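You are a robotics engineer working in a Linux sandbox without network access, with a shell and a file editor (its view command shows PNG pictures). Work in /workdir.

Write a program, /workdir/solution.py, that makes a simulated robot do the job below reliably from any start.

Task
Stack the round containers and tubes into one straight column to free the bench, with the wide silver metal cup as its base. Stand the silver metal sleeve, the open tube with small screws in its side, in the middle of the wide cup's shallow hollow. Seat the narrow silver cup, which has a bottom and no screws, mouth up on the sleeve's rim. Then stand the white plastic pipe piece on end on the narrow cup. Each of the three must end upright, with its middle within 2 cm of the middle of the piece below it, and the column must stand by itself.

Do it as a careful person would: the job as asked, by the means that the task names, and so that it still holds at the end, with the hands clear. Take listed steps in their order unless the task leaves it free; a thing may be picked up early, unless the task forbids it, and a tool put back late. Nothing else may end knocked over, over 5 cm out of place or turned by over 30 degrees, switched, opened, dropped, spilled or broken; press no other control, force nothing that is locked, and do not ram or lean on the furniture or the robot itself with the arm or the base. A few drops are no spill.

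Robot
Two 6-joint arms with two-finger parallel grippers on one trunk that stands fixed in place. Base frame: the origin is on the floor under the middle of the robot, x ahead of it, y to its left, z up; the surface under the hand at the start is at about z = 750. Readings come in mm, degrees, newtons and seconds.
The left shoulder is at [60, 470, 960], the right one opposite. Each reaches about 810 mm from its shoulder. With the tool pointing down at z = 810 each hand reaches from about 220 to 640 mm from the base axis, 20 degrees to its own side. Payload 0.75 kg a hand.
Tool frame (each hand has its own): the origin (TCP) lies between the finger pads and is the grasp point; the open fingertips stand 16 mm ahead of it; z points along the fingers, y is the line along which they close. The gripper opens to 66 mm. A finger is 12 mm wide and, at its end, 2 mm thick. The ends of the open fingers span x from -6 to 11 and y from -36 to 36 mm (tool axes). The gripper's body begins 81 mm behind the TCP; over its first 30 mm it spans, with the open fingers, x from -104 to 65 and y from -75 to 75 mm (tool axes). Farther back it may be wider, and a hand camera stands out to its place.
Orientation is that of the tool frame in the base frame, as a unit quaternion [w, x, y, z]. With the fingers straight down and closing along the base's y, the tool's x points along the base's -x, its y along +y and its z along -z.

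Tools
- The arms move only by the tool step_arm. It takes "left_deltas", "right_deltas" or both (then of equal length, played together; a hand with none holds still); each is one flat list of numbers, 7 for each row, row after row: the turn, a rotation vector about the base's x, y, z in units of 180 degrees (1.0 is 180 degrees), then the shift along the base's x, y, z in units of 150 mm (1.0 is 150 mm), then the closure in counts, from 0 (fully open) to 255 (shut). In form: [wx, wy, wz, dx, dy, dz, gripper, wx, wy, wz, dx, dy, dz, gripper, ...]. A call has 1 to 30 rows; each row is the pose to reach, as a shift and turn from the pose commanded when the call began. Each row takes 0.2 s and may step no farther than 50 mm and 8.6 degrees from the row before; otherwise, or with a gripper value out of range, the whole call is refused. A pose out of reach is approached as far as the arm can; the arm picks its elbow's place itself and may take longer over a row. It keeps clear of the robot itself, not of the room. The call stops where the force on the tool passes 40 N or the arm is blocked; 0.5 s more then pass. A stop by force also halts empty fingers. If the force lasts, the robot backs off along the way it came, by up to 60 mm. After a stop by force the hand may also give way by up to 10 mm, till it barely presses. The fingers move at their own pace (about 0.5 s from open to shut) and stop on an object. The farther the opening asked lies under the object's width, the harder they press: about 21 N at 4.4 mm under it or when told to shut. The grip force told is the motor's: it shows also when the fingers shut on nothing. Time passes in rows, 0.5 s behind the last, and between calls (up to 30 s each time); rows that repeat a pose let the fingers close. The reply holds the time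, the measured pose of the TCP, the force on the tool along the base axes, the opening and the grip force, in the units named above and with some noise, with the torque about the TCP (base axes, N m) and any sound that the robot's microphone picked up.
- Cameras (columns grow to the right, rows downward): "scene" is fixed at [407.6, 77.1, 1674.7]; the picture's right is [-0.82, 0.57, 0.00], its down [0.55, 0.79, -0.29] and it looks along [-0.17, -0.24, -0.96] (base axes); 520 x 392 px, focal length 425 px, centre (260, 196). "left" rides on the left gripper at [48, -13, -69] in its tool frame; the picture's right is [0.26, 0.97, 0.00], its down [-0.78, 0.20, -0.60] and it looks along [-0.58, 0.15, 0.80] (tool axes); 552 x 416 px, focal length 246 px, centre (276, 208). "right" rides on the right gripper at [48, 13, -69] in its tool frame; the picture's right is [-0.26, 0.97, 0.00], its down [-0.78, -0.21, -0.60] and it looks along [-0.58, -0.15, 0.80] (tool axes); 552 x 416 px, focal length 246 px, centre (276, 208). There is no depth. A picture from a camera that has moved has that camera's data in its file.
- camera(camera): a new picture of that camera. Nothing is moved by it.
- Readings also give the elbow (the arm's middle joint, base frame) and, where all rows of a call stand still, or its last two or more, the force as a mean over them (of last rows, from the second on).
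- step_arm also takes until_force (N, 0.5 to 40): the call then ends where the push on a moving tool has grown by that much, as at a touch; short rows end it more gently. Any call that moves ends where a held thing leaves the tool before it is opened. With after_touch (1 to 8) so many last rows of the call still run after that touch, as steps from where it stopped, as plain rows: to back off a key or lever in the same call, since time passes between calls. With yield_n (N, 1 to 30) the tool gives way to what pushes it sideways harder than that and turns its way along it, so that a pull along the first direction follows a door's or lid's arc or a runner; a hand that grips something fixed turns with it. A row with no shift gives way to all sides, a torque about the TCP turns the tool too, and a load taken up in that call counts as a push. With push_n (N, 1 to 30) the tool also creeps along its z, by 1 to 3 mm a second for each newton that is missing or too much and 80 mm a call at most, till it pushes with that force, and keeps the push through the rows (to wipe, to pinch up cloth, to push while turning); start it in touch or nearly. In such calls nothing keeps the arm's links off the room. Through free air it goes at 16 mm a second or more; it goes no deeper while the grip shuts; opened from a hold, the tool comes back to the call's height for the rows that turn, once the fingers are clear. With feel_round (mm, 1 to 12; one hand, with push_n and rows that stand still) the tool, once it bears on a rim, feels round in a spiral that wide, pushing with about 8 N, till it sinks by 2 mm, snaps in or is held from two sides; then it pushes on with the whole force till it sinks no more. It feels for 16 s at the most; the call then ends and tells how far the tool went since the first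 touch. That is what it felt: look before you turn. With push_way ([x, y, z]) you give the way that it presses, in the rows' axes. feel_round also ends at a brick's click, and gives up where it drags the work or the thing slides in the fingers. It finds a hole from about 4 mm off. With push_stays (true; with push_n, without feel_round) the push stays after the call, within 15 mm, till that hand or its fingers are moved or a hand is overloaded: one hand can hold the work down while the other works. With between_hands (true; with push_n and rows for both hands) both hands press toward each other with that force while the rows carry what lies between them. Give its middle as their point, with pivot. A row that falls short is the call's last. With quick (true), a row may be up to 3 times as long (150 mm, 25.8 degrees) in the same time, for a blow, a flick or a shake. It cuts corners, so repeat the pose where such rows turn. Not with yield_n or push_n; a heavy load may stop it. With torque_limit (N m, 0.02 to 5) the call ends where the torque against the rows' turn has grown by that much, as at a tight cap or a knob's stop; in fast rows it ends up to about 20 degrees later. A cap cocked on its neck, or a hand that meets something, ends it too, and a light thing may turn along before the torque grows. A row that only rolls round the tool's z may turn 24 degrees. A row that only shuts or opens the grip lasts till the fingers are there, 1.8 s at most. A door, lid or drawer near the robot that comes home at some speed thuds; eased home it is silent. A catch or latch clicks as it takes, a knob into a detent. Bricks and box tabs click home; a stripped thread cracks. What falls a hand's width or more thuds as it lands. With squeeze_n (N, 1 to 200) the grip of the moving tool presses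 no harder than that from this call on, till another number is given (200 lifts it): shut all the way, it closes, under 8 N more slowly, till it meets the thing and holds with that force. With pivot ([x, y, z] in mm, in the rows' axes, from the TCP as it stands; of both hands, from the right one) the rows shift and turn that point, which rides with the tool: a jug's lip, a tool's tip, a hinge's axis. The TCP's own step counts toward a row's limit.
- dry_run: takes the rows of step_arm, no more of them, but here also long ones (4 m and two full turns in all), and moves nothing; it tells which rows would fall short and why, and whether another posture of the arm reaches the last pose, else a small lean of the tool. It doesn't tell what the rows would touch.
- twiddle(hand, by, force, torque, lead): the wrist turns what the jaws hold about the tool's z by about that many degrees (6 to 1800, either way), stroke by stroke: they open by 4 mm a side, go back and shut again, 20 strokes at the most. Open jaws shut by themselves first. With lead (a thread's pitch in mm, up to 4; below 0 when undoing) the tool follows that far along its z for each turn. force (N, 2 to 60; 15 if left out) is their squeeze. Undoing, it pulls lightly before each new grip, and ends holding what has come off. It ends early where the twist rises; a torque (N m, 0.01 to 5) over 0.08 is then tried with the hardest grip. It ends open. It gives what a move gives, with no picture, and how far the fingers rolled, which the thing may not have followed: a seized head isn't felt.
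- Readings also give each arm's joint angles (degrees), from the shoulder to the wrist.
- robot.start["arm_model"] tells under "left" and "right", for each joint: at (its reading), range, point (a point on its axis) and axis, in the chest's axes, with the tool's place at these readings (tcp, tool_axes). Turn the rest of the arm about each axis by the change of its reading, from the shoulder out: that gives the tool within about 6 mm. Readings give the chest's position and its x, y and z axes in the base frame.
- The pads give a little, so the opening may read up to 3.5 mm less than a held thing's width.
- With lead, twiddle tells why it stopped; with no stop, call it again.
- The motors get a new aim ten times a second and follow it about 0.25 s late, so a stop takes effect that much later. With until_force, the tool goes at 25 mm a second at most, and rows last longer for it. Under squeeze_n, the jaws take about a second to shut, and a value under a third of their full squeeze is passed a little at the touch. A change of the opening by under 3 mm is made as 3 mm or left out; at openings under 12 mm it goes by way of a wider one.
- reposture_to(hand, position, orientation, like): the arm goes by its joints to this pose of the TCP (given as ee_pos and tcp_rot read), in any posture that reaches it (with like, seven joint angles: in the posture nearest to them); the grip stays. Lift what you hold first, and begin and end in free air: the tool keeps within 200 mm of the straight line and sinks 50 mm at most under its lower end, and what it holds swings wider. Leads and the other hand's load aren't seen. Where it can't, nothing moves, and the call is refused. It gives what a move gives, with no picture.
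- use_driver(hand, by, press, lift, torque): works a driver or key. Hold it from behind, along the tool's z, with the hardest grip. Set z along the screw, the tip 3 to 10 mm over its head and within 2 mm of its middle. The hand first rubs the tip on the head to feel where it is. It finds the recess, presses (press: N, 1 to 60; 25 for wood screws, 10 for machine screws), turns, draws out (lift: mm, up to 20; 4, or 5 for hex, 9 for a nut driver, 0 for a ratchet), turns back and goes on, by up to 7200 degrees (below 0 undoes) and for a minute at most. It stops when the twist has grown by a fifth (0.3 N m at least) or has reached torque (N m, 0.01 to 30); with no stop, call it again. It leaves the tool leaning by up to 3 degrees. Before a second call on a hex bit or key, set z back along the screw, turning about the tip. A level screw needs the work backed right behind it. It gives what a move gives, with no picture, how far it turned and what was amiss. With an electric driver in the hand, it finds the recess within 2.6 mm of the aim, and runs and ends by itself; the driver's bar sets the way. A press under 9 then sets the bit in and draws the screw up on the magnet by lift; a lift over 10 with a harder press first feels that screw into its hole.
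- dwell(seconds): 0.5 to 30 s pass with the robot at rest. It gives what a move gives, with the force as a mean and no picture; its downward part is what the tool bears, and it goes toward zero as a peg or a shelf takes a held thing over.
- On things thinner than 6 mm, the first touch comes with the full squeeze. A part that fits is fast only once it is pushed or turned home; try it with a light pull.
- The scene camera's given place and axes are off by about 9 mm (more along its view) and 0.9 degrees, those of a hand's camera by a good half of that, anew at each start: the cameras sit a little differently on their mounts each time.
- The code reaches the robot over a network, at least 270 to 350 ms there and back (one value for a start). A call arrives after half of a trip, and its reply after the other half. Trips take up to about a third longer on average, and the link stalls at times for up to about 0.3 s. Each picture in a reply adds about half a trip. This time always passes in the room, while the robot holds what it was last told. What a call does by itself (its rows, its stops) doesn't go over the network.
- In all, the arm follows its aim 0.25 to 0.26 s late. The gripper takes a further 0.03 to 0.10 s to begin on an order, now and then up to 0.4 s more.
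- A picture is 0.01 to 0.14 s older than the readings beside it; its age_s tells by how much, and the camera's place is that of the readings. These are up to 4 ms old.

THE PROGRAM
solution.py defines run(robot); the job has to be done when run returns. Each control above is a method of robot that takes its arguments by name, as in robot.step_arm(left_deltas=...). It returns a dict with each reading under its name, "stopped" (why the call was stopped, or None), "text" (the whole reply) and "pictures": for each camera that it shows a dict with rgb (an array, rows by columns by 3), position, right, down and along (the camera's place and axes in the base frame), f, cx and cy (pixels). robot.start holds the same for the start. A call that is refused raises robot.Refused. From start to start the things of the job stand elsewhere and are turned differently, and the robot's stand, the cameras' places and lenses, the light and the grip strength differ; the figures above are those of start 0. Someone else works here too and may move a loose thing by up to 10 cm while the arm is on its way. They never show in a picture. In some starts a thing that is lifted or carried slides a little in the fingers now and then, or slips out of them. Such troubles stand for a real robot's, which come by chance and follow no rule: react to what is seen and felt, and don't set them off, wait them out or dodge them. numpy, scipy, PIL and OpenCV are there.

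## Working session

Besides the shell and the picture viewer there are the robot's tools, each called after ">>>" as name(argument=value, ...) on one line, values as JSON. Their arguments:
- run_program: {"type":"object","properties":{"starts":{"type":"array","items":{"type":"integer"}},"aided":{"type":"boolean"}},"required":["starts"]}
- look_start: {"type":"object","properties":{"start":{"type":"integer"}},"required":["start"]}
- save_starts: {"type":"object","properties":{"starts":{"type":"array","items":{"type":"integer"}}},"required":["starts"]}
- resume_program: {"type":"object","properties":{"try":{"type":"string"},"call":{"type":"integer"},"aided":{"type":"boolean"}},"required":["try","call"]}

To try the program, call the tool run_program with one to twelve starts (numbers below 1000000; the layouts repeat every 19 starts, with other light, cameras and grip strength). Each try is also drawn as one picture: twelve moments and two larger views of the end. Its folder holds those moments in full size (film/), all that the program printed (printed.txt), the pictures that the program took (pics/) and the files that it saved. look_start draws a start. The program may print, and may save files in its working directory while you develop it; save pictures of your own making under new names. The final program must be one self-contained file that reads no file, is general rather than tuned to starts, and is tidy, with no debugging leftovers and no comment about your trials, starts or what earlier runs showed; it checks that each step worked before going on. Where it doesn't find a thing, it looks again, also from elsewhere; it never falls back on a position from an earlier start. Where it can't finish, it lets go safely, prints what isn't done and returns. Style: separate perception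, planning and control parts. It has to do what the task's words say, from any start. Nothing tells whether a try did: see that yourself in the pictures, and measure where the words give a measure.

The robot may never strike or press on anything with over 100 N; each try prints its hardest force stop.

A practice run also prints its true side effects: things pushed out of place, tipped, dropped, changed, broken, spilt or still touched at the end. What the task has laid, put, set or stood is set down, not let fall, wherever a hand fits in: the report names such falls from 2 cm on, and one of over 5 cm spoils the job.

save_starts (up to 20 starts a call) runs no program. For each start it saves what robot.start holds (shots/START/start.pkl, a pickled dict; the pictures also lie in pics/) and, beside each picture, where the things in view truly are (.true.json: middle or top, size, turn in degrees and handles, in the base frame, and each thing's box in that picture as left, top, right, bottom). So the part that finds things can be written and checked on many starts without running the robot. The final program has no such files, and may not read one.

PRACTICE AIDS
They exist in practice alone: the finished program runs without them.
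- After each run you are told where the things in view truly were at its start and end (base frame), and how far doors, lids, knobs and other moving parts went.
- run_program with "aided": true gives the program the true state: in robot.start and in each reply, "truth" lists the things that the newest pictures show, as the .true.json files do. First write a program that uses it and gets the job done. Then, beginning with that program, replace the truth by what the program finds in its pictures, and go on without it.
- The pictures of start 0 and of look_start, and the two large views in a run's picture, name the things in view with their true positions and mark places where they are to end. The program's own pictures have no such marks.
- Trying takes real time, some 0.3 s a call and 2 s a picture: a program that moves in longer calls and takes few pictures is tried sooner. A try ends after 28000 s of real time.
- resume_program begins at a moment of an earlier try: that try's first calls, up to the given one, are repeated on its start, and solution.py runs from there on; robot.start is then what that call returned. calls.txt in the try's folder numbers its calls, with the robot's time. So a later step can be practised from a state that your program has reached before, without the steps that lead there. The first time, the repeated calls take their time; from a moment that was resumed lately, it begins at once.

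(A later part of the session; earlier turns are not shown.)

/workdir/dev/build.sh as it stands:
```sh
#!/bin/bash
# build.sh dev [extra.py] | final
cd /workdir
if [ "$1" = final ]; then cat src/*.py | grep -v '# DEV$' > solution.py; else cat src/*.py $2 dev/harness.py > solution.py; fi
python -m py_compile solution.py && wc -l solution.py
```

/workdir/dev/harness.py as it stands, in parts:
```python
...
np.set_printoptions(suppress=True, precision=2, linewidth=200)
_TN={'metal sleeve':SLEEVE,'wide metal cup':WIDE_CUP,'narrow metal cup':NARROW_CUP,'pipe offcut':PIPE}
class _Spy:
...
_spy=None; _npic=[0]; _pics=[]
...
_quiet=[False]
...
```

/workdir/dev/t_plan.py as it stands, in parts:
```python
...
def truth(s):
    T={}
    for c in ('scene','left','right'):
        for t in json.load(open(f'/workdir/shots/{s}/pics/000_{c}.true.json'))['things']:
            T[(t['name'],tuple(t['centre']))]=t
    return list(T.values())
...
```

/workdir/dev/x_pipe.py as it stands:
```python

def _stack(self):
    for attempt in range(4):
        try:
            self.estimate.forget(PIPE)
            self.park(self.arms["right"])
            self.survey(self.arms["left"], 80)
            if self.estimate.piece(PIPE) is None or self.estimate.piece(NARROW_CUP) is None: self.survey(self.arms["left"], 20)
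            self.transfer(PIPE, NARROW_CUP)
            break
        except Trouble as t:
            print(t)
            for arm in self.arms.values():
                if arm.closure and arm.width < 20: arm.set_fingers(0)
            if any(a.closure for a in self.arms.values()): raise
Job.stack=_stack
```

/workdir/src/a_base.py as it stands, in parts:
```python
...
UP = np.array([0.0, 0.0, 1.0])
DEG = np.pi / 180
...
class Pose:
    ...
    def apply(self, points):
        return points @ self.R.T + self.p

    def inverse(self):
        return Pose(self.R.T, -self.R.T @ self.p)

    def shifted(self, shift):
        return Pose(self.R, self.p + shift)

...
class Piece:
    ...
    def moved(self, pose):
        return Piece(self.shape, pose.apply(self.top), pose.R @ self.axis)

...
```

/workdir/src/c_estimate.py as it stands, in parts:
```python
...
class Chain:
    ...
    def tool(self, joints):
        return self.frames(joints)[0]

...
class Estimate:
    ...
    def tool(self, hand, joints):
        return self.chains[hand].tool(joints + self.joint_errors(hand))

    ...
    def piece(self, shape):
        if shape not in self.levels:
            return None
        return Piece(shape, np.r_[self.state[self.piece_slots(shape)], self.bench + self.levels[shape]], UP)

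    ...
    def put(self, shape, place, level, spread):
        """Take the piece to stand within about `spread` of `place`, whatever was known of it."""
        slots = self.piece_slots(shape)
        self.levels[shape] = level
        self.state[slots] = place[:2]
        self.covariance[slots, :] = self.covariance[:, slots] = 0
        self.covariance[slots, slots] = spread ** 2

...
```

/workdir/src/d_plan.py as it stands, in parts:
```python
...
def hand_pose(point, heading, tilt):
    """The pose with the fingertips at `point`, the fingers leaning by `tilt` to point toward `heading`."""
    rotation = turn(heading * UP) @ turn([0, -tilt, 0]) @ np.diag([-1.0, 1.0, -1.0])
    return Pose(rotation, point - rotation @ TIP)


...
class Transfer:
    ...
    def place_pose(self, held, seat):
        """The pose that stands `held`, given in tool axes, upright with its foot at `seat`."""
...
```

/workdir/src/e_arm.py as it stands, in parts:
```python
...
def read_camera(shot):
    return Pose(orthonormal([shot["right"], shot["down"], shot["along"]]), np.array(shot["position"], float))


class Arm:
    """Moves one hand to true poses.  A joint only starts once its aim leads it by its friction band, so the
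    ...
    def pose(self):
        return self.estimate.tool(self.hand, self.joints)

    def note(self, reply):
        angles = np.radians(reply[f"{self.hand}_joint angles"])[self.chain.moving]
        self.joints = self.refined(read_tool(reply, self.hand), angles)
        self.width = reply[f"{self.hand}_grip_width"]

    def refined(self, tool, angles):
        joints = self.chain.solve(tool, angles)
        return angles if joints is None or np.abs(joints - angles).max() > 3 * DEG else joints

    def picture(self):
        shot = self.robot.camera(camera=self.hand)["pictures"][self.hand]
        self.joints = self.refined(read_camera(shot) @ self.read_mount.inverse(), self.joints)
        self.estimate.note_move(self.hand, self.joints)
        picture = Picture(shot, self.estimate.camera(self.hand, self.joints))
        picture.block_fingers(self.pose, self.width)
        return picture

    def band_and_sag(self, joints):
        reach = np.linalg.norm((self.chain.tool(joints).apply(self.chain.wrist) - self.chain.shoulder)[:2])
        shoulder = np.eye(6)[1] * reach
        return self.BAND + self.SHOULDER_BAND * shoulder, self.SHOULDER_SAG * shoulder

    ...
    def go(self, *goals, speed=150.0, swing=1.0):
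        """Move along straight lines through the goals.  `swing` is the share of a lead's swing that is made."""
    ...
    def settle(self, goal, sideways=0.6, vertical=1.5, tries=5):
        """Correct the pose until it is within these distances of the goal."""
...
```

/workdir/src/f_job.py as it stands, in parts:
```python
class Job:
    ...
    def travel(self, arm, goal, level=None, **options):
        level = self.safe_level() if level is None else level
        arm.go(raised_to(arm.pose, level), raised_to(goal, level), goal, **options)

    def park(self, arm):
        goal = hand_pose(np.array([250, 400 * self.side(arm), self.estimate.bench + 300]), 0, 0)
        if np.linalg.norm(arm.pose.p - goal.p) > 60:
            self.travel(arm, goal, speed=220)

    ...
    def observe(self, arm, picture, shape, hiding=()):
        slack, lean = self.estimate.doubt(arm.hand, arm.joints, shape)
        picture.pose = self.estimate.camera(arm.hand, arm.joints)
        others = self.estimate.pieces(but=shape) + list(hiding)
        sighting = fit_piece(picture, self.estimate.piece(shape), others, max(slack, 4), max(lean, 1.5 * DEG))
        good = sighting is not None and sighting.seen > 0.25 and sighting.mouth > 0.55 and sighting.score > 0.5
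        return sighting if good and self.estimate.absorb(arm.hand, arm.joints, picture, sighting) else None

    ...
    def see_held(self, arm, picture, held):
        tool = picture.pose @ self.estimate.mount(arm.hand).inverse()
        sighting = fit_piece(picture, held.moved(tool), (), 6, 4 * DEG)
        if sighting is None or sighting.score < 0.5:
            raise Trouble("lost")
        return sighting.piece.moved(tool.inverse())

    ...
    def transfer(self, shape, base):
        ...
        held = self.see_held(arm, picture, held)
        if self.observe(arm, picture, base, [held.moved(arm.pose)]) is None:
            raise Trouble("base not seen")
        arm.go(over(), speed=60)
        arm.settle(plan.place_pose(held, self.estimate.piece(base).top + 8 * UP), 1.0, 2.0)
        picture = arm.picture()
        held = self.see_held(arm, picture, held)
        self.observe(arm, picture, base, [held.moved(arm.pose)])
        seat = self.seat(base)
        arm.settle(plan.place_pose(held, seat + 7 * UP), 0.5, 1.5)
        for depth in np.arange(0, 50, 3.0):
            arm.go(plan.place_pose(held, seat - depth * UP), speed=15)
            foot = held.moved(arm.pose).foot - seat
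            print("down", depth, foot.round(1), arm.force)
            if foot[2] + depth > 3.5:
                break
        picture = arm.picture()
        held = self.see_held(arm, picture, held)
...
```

```bash
cd /workdir; python - <<'E'
p='/workdir/src/f_job.py'
s=open(p).read()
s=s.replace('''        seat = self.seat(base)
        arm.settle(plan''','''        self.set_down(arm, plan, held, shape, base)

    def set_down(self, arm, plan, held, shape, base):
        seat = self.seat(base)
        arm.settle(plan''')
open(p,'w').write(s)
p='/workdir/src/e_arm.py'
s=open(p).read()
s=s.replace('''        self.joints = self.refined(read_camera(shot) @ self.read_mount.inverse(), self.joints)
''','''        read = self.chain.tool(self.joints)
        self.joints = self.refined(read.shifted(shot["position"] - read.apply(self.read_mount.p)), self.joints)
''')
open(p,'w').write(s)
E
cp dev/x_pipe.py dev/x_pipe2.py; cat >> dev/x_pipe2.py <<'E'

def _tr():
    p=_spy.truth['pipe offcut'];c=_spy.truth['narrow metal cup']
    return np.array(p['centre'])-c['centre']-[0,0,63.5],p['tilt'],c['centre'][:2],c['tilt']
def _raw(arm,d,n=1,hold=1,**k):
    R=[]
    for i in list(range(1,n+1))+[n]*hold: R+=[0,0,0,*(np.array(d)*i/n/150),255]
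    arm.note(arm.robot.step_arm(**{arm.hand+'_deltas':[float(x) for x in R]},**k))
def _sd(self, arm, plan, held, shape, base):
    Arm.trace=lambda s,g:None
    # repeatability of longer approaches, in the air
    seat=self.seat(base)
    y=arm.pose.R[:,1]; x=np.cross(y,UP)
    def foot(): 
        f=held.moved(arm.pose).foot-seat; return np.array([f@x,f@y,f[2]])
    for off in (0,0,1.5,3,-1.5,-3,'x1.5','x3','x-1.5','x-3'):
        o=float(off[1:])*x if isinstance(off,str) else off*y
        picture=arm.picture(); _quiet[0]=True; held=self.see_held(arm,picture,held); self.estimate.put(base,self.estimate.piece(base).top,52,2); self.observe(arm,picture,base,[held.moved(arm.pose)]); _quiet[0]=False
        seat=self.seat(base)
        arm.settle(plan.place_pose(held,seat+o+5*UP),0.6,1.5,8)
        print('X off',off,'above',foot(),_tr())
        for d in (-1,-4,-8):
            arm.go(plan.place_pose(held,seat+o+d*UP),speed=20)
            print('X    d',d,foot(),_tr(),arm.force)
        if off==0 and foot()[2]<-5:
            for s in (3,6,3,0,-3,-6,-3,0):
                arm.go(plan.place_pose(held,seat+s*y-8*UP),speed=20); print('X       side',s,foot(),_tr())
        arm.go(arm.pose.shifted(25*UP),speed=40)
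Job.set_down=_sd
E
dev/build.sh dev dev/x_pipe2.py
```

```text
1177 solution.py
```

>>> run_program(starts=[4], aided=true)

```text
start 4: the program ran to its end; ended at 167 s after 115 calls; force stops 0; side effects: offcut is still touched; picture: runs/014_start4/film.png
truly, at the start (base frame, mm): metal sleeve middle [360.0, -265.0, 781.0], turned 113.0 degrees; wide metal cup middle [289.0, -33.0, 783.0], turned -48.0 degrees; narrow metal cup middle [375.0, 169.0, 776.0], turned -85.0 degrees; pipe offcut middle [413.0, 46.0, 787.0], turned -136.0 degrees; trimmed brush middle [586.0, -134.0, 869.0], turned 21.0 degrees; trimmed brush middle [585.0, -135.0, 835.0], turned -16.0 degrees; rough brush middle [596.0, -319.0, 911.0], turned 60.0 degrees; trimmed brush middle [586.0, -137.0, 801.0], turned -53.0 degrees; rough brush middle [594.0, -320.0, 865.0], turned 10.0 degrees; trimmed brush middle [585.0, -138.0, 767.0], turned -90.0 degrees
truly, at the end (base frame, mm): metal sleeve middle [360.0, -265.0, 781.0], turned 113.0 degrees; wide metal cup middle [289.0, -33.0, 783.0], turned -48.0 degrees; narrow metal cup middle [366.0, 171.0, 776.0], turned -86.0 degrees; pipe offcut middle [368.0, 168.0, 853.0], turned -136.0 degrees; rear set screw middle [328.0, -279.0, 790.0], turned to 0.0 degrees (shut 0.0, open 360.0); small spanner middle [649.0, 318.0, 752.0], turned -89.0 degrees; cardboard sheet middle [520.0, 473.0, 752.0], turned -90.0 degrees; trimmed brush middle [586.0, -134.0, 869.0], turned 21.0 degrees; trimmed brush middle [585.0, -135.0, 835.0], turned -16.0 degrees; trimmed brush middle [586.0, -137.0, 801.0], turned -53.0 degrees; rough brush middle [596.0, -319.0, 911.0], turned 60.0 degrees; trimmed brush middle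 [585.0, -138.0, 767.0], turned -90.0 degrees; foam box lid middle [764.0, 137.0, 851.0], turned -92.0 degrees; rough brush middle [594.0, -320.0, 865.0], turned 10.0 degrees; foam box middle [764.0, 137.0, 797.0], turned -92.0 degrees; packing strip middle [699.0, -71.0, 758.0], turned -90.0 degrees
truly, parts that move: front set screw turns from 0 (shut) to 360 (open) degrees: 0 at the start, 0 to 0 on the way, 0 at the end; rear set screw turns from 0 (shut) to 360 (open) degrees: 0 at the start, 0 to 0 on the way, 0 at the end
2, [371.0, 171.0], 2) [ 1.3 -2.  12.9]
X    d -8 [ 4.96 -4.18 -0.1 ] (array([ 6. , -7. , -0.5]), 2, [371.0, 171.0], 2) [ 2.4 -2.  21.3]
      absorb True [-4.13  1.46 -0.39] [0.05 0.06] chi2 3.3 -> [376.73 174.63 801.77]
X off x1.5 above [ 1.43 -0.44  4.82] (array([ 3. , -1. ,  5.5]), 2, [370.0, 171.0], 0)
X    d -1 [ 1.45  0.42 -1.11] (array([ 2. , -1. , -0.5]), 3, [371.0, 171.0], 0) [-2.   1.8  4. ]
X    d -4 [ 1.33  0.44 -3.9 ] (array([ 2. , -1. , -3.5]), 2, [371.0, 171.0], 0) [ 1.8 -2.   7.1]
X    d -8 [ 1.61 -0.88 -7.91] (array([ 2. , -2. , -7.5]), 3, [371.0, 171.0], 0) [1.8 0.9 6.1]
      absorb True [-0.14 -0.94  0.37] [ 0.05 -0.21] chi2 0.3 -> [376.67 173.94 801.79]
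X off x3 above [2.99 0.54 6.11] (array([ 3. , -1. ,  6.5]), 2, [371.0, 170.0], 0)
X    d -1 [2.02 1.3  0.26] (array([3. , 0. , 0.5]), 2, [371.0, 170.0], 0) [-4.3  4.5  5.3]
X    d -4 [4.43 0.53 0.01] (array([ 4. , -2. , -0.5]), 1, [371.0, 170.0], 1) [-5.5  7.1 12.1]
X    d -8 [ 7.19 -0.79 -0.24] (array([ 4. , -3. ,  0.5]), 1, [372.0, 169.0], 1) [-4.2  6.2 20.5]
      absorb True [ 0.93 -1.31  0.09] [-0.04 -0.01] chi2 0.5 -> [377.41 172.92 801.78]
X off x-1.5 above [-1.21 -0.02  5.6 ] (array([1. , 0. , 6.5]), 2, [371.0, 169.0], 0)
X    d -1 [-2.49  1.14 -0.58] (array([0. , 2. , 0.5]), 2, [371.0, 169.0], 0) [2.9 0.1 7.7]
X    d -4 [-1.07  0.81 -0.85] (array([ 0. ,  1. , -0.5]), 2, [372.0, 169.0], 0) [-2.9  3.6 12.4]
X    d -8 [ 3.3  -0.26 -3.18] (array([ 2. , -1. , -2.5]), 7, [371.0, 169.0], 0) [-5.2  6.5 14.1]
   TRUTH moved narrow metal cup [371.0, 169.0, 776.0] [366.0, 171.0, 776.0] 0
lost
Traceback (most recent call last):
  File "solution.py", line 1174, in run
    try: _run(_spy)
         ~~~~^^^^^^
  File "solution.py", line 1051, in run
    Job(robot).stack()
    ~~~~~~~~~~~~~~~~^^
  File "solution.py", line 1060, in _stack
    self.transfer(PIPE, NARROW_CUP)
    ~~~~~~~~~~~~~^^^^^^^^^^^^^^^^^^
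  File "solution.py", line 1009, in transfer
    self.set_down(arm, plan, held, shape, base)
    ~~~~~~~~~~~~~^^^^^^^^^^^^^^^^^^^^^^^^^^^^^^
  File "solution.py", line 1085, in _sd
    picture=arm.picture(); _quiet[0]=True; held=self.see_held(arm,picture,held); self.estimate.put(base,self.estimate.piece(base).top,52,2); self.observe(arm,picture,base,[held.moved(arm.pose)]); _quiet[0]=False
                                                ~~~~~~~~~~~~~^^^^^^^^^^^^^^^^^^
  File "solution.py", line 948, in see_held
    raise Trouble("lost")
<run_path>.Trouble: lost

calls 115 clock 166.2 cpu 6
```

```bash
cd /workdir; grep -e '^X' -e Error -e STOP runs/014_start4/printed.txt | sed 's/array//g' | cut -c1-150
```

```text
X off 0 above [-0.17  0.59  4.33] (([0. , 1. , 5.5]), 0, [375.0, 169.0], 0)
X    d -1 [-0.34 -0.53 -0.32] (([0. , 0. , 0.5]), 0, [375.0, 169.0], 0) [ 0.6 -2.8  6. ]
X    d -4 [-0.3   0.38 -3.29] (([ 0. ,  1. , -2.5]), 0, [375.0, 169.0], 0) [ 2.8 -1.4  6.3]
X    d -8 [-0.22  0.36 -7.88] (([ 0. ,  1. , -7.5]), 0, [375.0, 169.0], 0) [ 2.2 -1.9  5.6]
X       side 3 [-1.01  1.98 -9.2 ] (([ 1. ,  1. , -8.5]), 0, [375.0, 171.0], 0)
X       side 6 [ 0.21  6.79 -8.15] (([ 0. ,  1. , -7.5]), 1, [379.0, 174.0], 0)
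X       side 3 [ 1.09  3.24 -7.61] (([ 0. ,  0. , -6.5]), 0, [378.0, 172.0], 0)
X       side 0 [-1.06  1.02 -8.3 ] (([-1. , -1. , -7.5]), 0, [376.0, 171.0], 0)
X       side -3 [-0.11 -2.05 -7.58] (([ 0. , -1. , -7.5]), 0, [374.0, 168.0], 0)
X       side -6 [ 1.3  -6.8  -8.06] (([ 0. , -1. , -7.5]), 0, [373.0, 164.0], 0)
X       side -3 [ 0.21 -5.77 -7.38] (([-1. ,  0. , -6.5]), 0, [373.0, 164.0], 0)
X       side 0 [-0.37  0.01 -7.5 ] (([ 1. ,  1. , -6.5]), 0, [374.0, 169.0], 0)
X off 0 above [0.6  0.45 6.14] (([1. , 0. , 7.5]), 0, [375.0, 170.0], 0)
X    d -1 [ 0.69  1.24 -0.95] (([ 1. ,  1. , -0.5]), 0, [375.0, 170.0], 0) [ 0.1 -0.6  9.9]
X    d -4 [ 1.77  0.11 -0.76] (([ 1. ,  0. , -0.5]), 0, [375.0, 169.0], 0) [-8.1  8.9  6.5]
X    d -8 [ 4.63 -0.16 -0.89] (([ 2. , -1. , -0.5]), 1, [376.0, 169.0], 1) [ 1.8 -0.3 21.3]
X off 1.5 above [-0.18  0.14  4.24] (([0. , 1. , 5.5]), 0, [375.0, 169.0], 0)
X    d -1 [-0.99  2.14 -0.66] (([0. , 3. , 0.5]), 0, [375.0, 169.0], 0) [ 1.8 -2.6  7.7]
X    d -4 [ 2.26  1.58 -0.84] (([ 1. ,  2. , -0.5]), 0, [376.0, 168.0], 0) [-9.7  9.4  6.3]
X    d -8 [ 3.77  1.43 -1.25] (([ 1. ,  2. , -0.5]), 1, [377.0, 167.0], 0) [ 1.3  0.1 17.2]
X off 3 above [0.37 1.87 5.36] (([1. , 3. , 6.5]), 1, [376.0, 168.0], 0)
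X    d -1 [-0.2   3.34 -0.6 ] (([1. , 4. , 0.5]), 1, [376.0, 168.0], 0) [ 2.3 -1.6  6.5]
X    d -4 [ 1.13  2.58 -0.92] (([ 1. ,  3. , -0.5]), 1, [376.0, 168.0], 0) [-0.9  0.7 10.3]
X    d -8 [ 3.89  2.12 -1.14] (([ 1. ,  3. , -0.5]), 1, [377.0, 167.0], 0) [-1.8  4.  17.7]
X off -1.5 above [-0.26 -1.78  5.24] (([-3. ,  1. ,  5.5]), 1, [377.0, 167.0], 0)
X    d -1 [ 1.38  0.   -0.54] (([0. , 1. , 0.5]), 0, [377.0, 167.0], 0) [ 1.4 -0.7  8.3]
X    d -4 [ 2.84  0.02 -0.7 ] (([-1. ,  1. , -0.5]), 0, [378.0, 167.0], 0) [ 4.2 -3.7 11. ]
X    d -8 [ 5.98 -1.41 -2.02] (([ 1. , -1. , -1.5]), 3, [377.0, 167.0], 0) [ 8.  -6.1 15. ]
X off -3 above [-0.53 -2.99  3.81] (([ 4. , -5. ,  4.5]), 3, [370.0, 172.0], 0)
X    d -1 [ 0.32 -3.8   0.54] (([ 4. , -7. ,  1.5]), 3, [370.0, 172.0], 0) [-1.1  0.1  8.7]
X    d -4 [ 3.15 -4.13  0.27] (([ 5. , -7. , -0.5]), 2, [371.0, 171.0], 2) [ 1.3 -2.  12.9]
X    d -8 [ 4.96 -4.18 -0.1 ] (([ 6. , -7. , -0.5]), 2, [371.0, 171.0], 2) [ 2.4 -2.  21.3]
X off x1.5 above [ 1.43 -0.44  4.82] (([ 3. , -1. ,  5.5]), 2, [370.0, 171.0], 0)
X    d -1 [ 1.45  0.42 -1.11] (([ 2. , -1. , -0.5]), 3, [371.0, 171.0], 0) [-2.   1.8  4. ]
X    d -4 [ 1.33  0.44 -3.9 ] (([ 2. , -1. , -3.5]), 2, [371.0, 171.0], 0) [ 1.8 -2.   7.1]
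X    d -8 [ 1.61 -0.88 -7.91] (([ 2. , -2. , -7.5]), 3, [371.0, 171.0], 0) [1.8 0.9 6.1]
X off x3 above [2.99 0.54 6.11] (([ 3. , -1. ,  6.5]), 2, [371.0, 170.0], 0)
X    d -1 [2.02 1.3  0.26] (([3. , 0. , 0.5]), 2, [371.0, 170.0], 0) [-4.3  4.5  5.3]
X    d -4 [4.43 0.53 0.01] (([ 4. , -2. , -0.5]), 1, [371.0, 170.0], 1) [-5.5  7.1 12.1]
X    d -8 [ 7.19 -0.79 -0.24] (([ 4. , -3. ,  0.5]), 1, [372.0, 169.0], 1) [-4.2  6.2 20.5]
X off x-1.5 above [-1.21 -0.02  5.6 ] (([1. , 0. , 6.5]), 2, [371.0, 169.0], 0)
X    d -1 [-2.49  1.14 -0.58] (([0. , 2. , 0.5]), 2, [371.0, 169.0], 0) [2.9 0.1 7.7]
X    d -4 [-1.07  0.81 -0.85] (([ 0. ,  1. , -0.5]), 2, [372.0, 169.0], 0) [-2.9  3.6 12.4]
X    d -8 [ 3.3  -0.26 -3.18] (([ 2. , -1. , -2.5]), 7, [371.0, 169.0], 0) [-5.2  6.5 14.1]
```

```bash
cd /workdir; cat > dev/x_noise.py <<'E'

def _stack(self):
    self.park(self.arms["right"])
    arm=self.arms['left']; rng=np.random.default_rng(0)
    for pt,hd,tl in (([330,0,990.],-55,15),([470,-40,990.],-45,33)):
        self.travel(arm, hand_pose(np.array(pt),hd*DEG,tl*DEG))
        q0=arm.joints.copy(); band,sag=arm.band_and_sag(q0)
        cmd=[q0-sag+arm.lead*band]
        def send(qs):
            arm.send(arm.chain.tool(cmd[0]),[arm.chain.tool(q) for q in qs]); cmd[0]=qs[-1]
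        FOOT=np.array([3.7+52*np.sin(tl*DEG),0,16+52*np.cos(tl*DEG)])
        y=arm.pose.R[:,1]; x=np.cross(y,UP); B=np.array([x,y,UP])
        u=np.array([1,1,1,1,-1,0.])
        for n,A in ((1,0.8),(3,0.8),(6,0.8),(2,1.6)):
            L=[];F=[]
            for i in range(7):
                tgt=q0+rng.uniform(-.15,.15,6)*DEG*np.abs(u)
                aim=tgt-sag+u*band
                back=aim-u*(2*band+A*DEG)
                pre=aim-u*A*DEG
                send([back,back,back,pre]+[pre+(aim-pre)*(k+1)/n for k in range(n)]+[aim])
                L.append((arm.joints-tgt)/DEG); F.append(B@(arm.chain.tool(arm.joints).apply(FOOT)-arm.chain.tool(tgt).apply(FOOT)))
            print('X',n,A,'err mean',np.mean(L,0),'std',np.std(L,0),'foot mean',np.mean(F,0),'std',np.std(F,0))
            f0=arm.chain.tool(arm.joints).apply(FOOT)
            c=cmd[0]-u*band*[.8,0,.8,.8,.8,0]; send([c,c]); print('X    centred',B@(arm.chain.tool(arm.joints).apply(FOOT)-f0))
            for k in range(3):
                c=c+np.eye(6)[1]*0.35*DEG; send([c,c]); print('X    shoulder',B@(arm.chain.tool(arm.joints).apply(FOOT)-f0))
        arm.lead=np.array([0,1.,0,0,0,0])
Job.stack=_stack
E
dev/build.sh dev dev/x_noise.py
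```

```text
1161 solution.py
```

>>> run_program(starts=[4], aided=true)

```text
start 4: the program ran to its end; ended at 195 s after 91 calls; force stops 0; side effects: none; picture: runs/015_start4/film.png
truly, at the start (base frame, mm): metal sleeve middle [360.0, -265.0, 781.0], turned 113.0 degrees; wide metal cup middle [289.0, -33.0, 783.0], turned -48.0 degrees; narrow metal cup middle [375.0, 169.0, 776.0], turned -85.0 degrees; pipe offcut middle [413.0, 46.0, 787.0], turned -136.0 degrees; trimmed brush middle [586.0, -134.0, 869.0], turned 21.0 degrees; trimmed brush middle [585.0, -135.0, 835.0], turned -16.0 degrees; rough brush middle [596.0, -319.0, 911.0], turned 60.0 degrees; trimmed brush middle [586.0, -137.0, 801.0], turned -53.0 degrees; rough brush middle [594.0, -320.0, 865.0], turned 10.0 degrees; trimmed brush middle [585.0, -138.0, 767.0], turned -90.0 degrees
truly, at the end (base frame, mm): metal sleeve middle [360.0, -265.0, 781.0], turned 113.0 degrees; wide metal cup middle [289.0, -33.0, 783.0], turned -48.0 degrees; narrow metal cup middle [375.0, 169.0, 776.0], turned -85.0 degrees; pipe offcut middle [413.0, 46.0, 787.0], turned -136.0 degrees; trimmed brush middle [586.0, -134.0, 869.0], turned 21.0 degrees; trimmed brush middle [585.0, -135.0, 835.0], turned -16.0 degrees; rear set screw middle [328.0, -279.0, 790.0], turned to 0.0 degrees (shut 0.0, open 360.0); rough brush middle [596.0, -319.0, 911.0], turned 60.0 degrees; packing strip middle [699.0, -71.0, 758.0], turned -90.0 degrees; rough brush middle [594.0, -320.0, 865.0], turned 10.0 degrees; rough brush middle [592.0, -321.0, 819.0], turned -40.0 degrees; foam box lid middle [764.0, 137.0, 851.0], turned -92.0 degrees; rough brush middle [589.0, -322.0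, 773.0], turned -90.0 degrees; foam box middle [764.0, 137.0, 797.0], turned -92.0 degrees
truly, parts that move: rear set screw turns from 0 (shut) to 360 (open) degrees: 0 at the start, 0 to 0 on the way, 0 at the end
X 1 0.8 err mean [ 0.11 -0.18  0.52 -0.21 -0.24  0.38] std [0.1  0.28 0.4  0.13 0.32 0.14] foot mean [-1.24 -0.12 -1.3 ] std [0.76 1.25 1.39]
X    centred [-0.01 -0.26 -0.9 ]
X    shoulder [ 0.99 -0.23 -2.2 ]
X    shoulder [ 0.27 -0.57 -6.7 ]
X    shoulder [ -0.5   -0.47 -12.58]
X 3 0.8 err mean [ 0.07  0.06  0.18 -0.2   0.04  0.33] std [0.06 0.11 0.29 0.15 0.18 0.11] foot mean [-1.01  0.24 -1.65] std [0.57 0.71 1.13]
X    centred [-0.14 -0.13 -2.2 ]
X    shoulder [ 0.17 -0.42 -2.4 ]
X    shoulder [ 0.02 -1.62 -8.8 ]
X    shoulder [ -0.03  -1.81 -11.59]
X 6 0.8 err mean [ 0.06  0.01  0.26 -0.18 -0.07  0.29] std [0.06 0.16 0.25 0.14 0.25 0.11] foot mean [-0.84  0.26 -1.62] std [0.31 0.57 0.62]
X    centred [-0.09 -0.3  -0.4 ]
X    shoulder [ 0.37 -0.41 -2.  ]
X    shoulder [-0.97 -0.81 -7.89]
X    shoulder [-0.87 -0.71 -9.49]
X 2 1.6 err mean [ 0.09  0.07 -0.11 -0.27  0.17  0.25] std [0.08 0.29 0.5  0.06 0.28 0.13] foot mean [-0.28  0.35 -0.1 ] std [1.09 0.51 0.62]
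X    centred [ 0.02 -0.35 -1.3 ]
X    shoulder [ 0.24 -0.38 -1.6 ]
X    shoulder [ 0.01 -0.45 -8.68]
X    shoulder [ 0.85 -0.41 -9.19]
X 1 0.8 err mean [-0.08  0.19 -0.09 -0.05 -0.07  0.12] std [0.14 0.23 0.58 0.2  0.43 0.11] foot mean [ 0.65  0.97 -1.4 ] std [0.46 1.16 1.93]
X    centred [-0.45 -0.88 -2.02]
X    shoulder [-0.44 -0.76 -3.93]
X    shoulder [-1.67  0.06 -9.77]
X    shoulder [ -1.67   0.19 -15.91]
X 3 0.8 err mean [-0.09  0.33 -0.21  0.08  0.04  0.2 ] std [0.06 0.19 0.32 0.18 0.26 0.19] foot mean [ 0.53  0.47 -2.27] std [0.63 0.66 1.58]
X    centred [-0.11 -1.01 -2.33]
X    shoulder [ 0.52 -1.05 -2.42]
X    shoulder [ 0.06 -0.03 -5.74]
X    shoulder [ -0.8    0.15 -10.68]
X 6 0.8 err mean [ 0.01  0.24  0.15 -0.15 -0.11  0.27] std [0.04 0.28 0.32 0.09 0.21 0.09] foot mean [-0.17  0.39 -3.54] std [0.58 0.37 1.49]
X    centred [-0.04 -0.48 -0.91]
X    shoulder [-0.73  0.16 -5.47]
X    shoulder [ 0.15  0.42 -6.76]
X    shoulder [ -0.37   0.45 -10.49]
X 2 1.6 err mean [-0.05  0.19 -0.09 -0.06  0.05  0.17] std [0.09 0.37 0.61 0.22 0.44 0.13] foot mean [ 0.11  0.68 -1.57] std [0.99 1.01 1.86]
X    centred [-0.19 -0.63 -3.43]
X    shoulder [-1.    0.45 -7.19]
X    shoulder [ 0.69  0.17 -7.16]
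X    shoulder [  0.09   0.42 -16.33]
calls 91 clock 194.4 cpu 1
```

```bash
cd /workdir && ls && ls src dev && wc -l src/*.py && cat src/a_base.py && cat dev/build.sh
```

```text
__pycache__
dev
pics
runs
shots
solution.py
src
start0
dev:
ba.py
build.sh
common.py
crop.png
crop.py
det0.pkl
det30.pkl
em.py
fing.py
harness.py
jm.py
jm2.py
jm3.py
jm4.py
jm5.py
jm6.py
left0.png
left1.png
lib.py
list.py
m.png
mont.py
prof.py
prof2.py
prof3.py
right0.png
right1.png
scene0.png
scene1.png
t_det.py
t_det2.py
t_plan.py
t_screw.py
v1.py
x_noise.py
x_pipe.py
x_pipe2.py

src:
a_base.py
b_percept.py
c_estimate.py
d_plan.py
e_arm.py
f_job.py
  133 src/a_base.py
  341 src/b_percept.py
  152 src/c_estimate.py
  130 src/d_plan.py
  122 src/e_arm.py
  173 src/f_job.py
 1051 total
"""Stack the sleeve, the narrow cup and the pipe piece on the wide cup.

The file has four parts: perception (what a picture shows), estimation (where the
pieces and the hands really are), planning (which hand takes a piece, and how) and
control (moving the arms and doing the job).  Lengths are in mm, angles in radians.
"""
from dataclasses import dataclass, replace

import cv2
import numpy as np
from scipy.spatial.transform import Rotation

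UP = np.array([0.0, 0.0, 1.0])
DEG = np.pi / 180
BENCH_Z = 750.0
BENCH_AREA = ((140.0, 640.0), (-460.0, 380.0))  # x and y range searched for the pieces
OPEN_WIDTH = 66.0
HANDS = ("left", "right")


class Trouble(Exception):
    """A step did not work."""


# ======================================================================================
# Geometry
# ======================================================================================

def unit(v):
    return v / np.linalg.norm(v, axis=-1, keepdims=True)


def turn(rotvec):
    return cv2.Rodrigues(np.asarray(rotvec, float))[0]


def turn_between(start, end):
    """The rotation vector that takes orientation `start` to `end`."""
    return Rotation.from_matrix(end @ start.T).as_rotvec()


def angle_between(a, b):
    return float(np.arctan2(np.linalg.norm(np.cross(a, b)), a @ b))


def across(axis):
    """Two unit vectors square to `axis` and to each other."""
    first = unit(np.cross(axis, np.eye(3)[np.argmin(np.abs(axis))]))
    return first, np.cross(axis, first)


def orthonormal(columns):
    u, _, vt = np.linalg.svd(np.array(columns, float).T)
    return u @ vt


@dataclass(frozen=True)
class Pose:
    R: np.ndarray
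    p: np.ndarray

    def __matmul__(self, other):
        return Pose(self.R @ other.R, self.apply(other.p))

    def apply(self, points):
        return points @ self.R.T + self.p

    def inverse(self):
        return Pose(self.R.T, -self.R.T @ self.p)

    def shifted(self, shift):
        return Pose(self.R, self.p + shift)

    def toward(self, other, share):
        return Pose(turn(share * turn_between(self.R, other.R)) @ self.R,
                    self.p + share * (other.p - self.p))


@dataclass(frozen=True)
class Shape:
    """A round piece.  `rings` are its visible circles as (radius, depth under the top, place)."""
    name: str
    height: float
    radius: float
    bore: float
    floor: float  # depth of the hollow; the whole height for an open tube
    rings: tuple


WIDE_CUP = Shape("wide cup", 66.0, 45.5, 39.2, 30.0,
                 ((39.2, 0.0, "mouth"), (42.4, -2.0, "rim"), (45.5, 0.0, "rim"), (45.5, 65.0, "foot")))
SLEEVE = Shape("sleeve", 62.0, 28.0, 22.9, 62.0,
               ((22.9, 0.5, "mouth"), (28.0, 0.5, "rim"), (22.9, 61.0, "inside"), (28.0, 61.0, "foot")))
NARROW_CUP = Shape("narrow cup", 52.0, 31.0, 25.8, 43.0,
                   ((25.8, -0.4, "mouth"), (28.4, -2.2, "rim"), (31.0, -0.4, "rim"), (31.0, 51.0, "foot")))
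PIPE = Shape("pipe piece", 75.0, 25.0, 21.9, 75.0,
             ((21.9, 0.0, "mouth"), (25.0, 0.0, "rim"), (21.9, 74.0, "inside"), (25.0, 74.0, "foot")))
COLUMN = (WIDE_CUP, SLEEVE, NARROW_CUP, PIPE)
SCREW_DEPTH, SCREW_REACH = 22.0, 43.0  # of the sleeve's two opposite screws, from its top and axis


@dataclass(frozen=True)
class Piece:
    """A shape at a place: `top` is the middle of its mouth, `axis` points out of the mouth."""
    shape: Shape
    top: np.ndarray
    axis: np.ndarray

    @property
    def foot(self):
        return self.top - self.shape.height * self.axis

    @property
    def middle(self):
        return self.top - self.shape.height / 2 * self.axis

    def moved(self, pose):
        return Piece(self.shape, pose.apply(self.top), pose.R @ self.axis)

    def hides(self, points, eye):
        """Which of `points` this piece, taken as solid, hides from `eye`."""
        samples = points[:, None] + np.geomspace(0.01, 1.0, 40)[:, None] * (eye - points)[:, None]
        return (self.distance(samples) < 1.0).any(axis=1)

    def distance(self, points):
        """Distance of `points` from the solid piece; negative inside it."""
        offset = points - self.middle
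        along = offset @ self.axis
        radial = np.sqrt(np.maximum((offset ** 2).sum(-1) - along ** 2, 0)) - self.shape.radius
        axial = np.abs(along) - self.shape.height / 2
        return np.hypot(np.maximum(radial, 0), np.maximum(axial, 0)) + np.minimum(np.maximum(radial, axial), 0)


#!/bin/bash
# build.sh dev [extra.py] | final
cd /workdir
if [ "$1" = final ]; then cat src/*.py | grep -v '# DEV$' > solution.py; else cat src/*.py $2 dev/harness.py > solution.py; fi
python -m py_compile solution.py && wc -l solution.py
```

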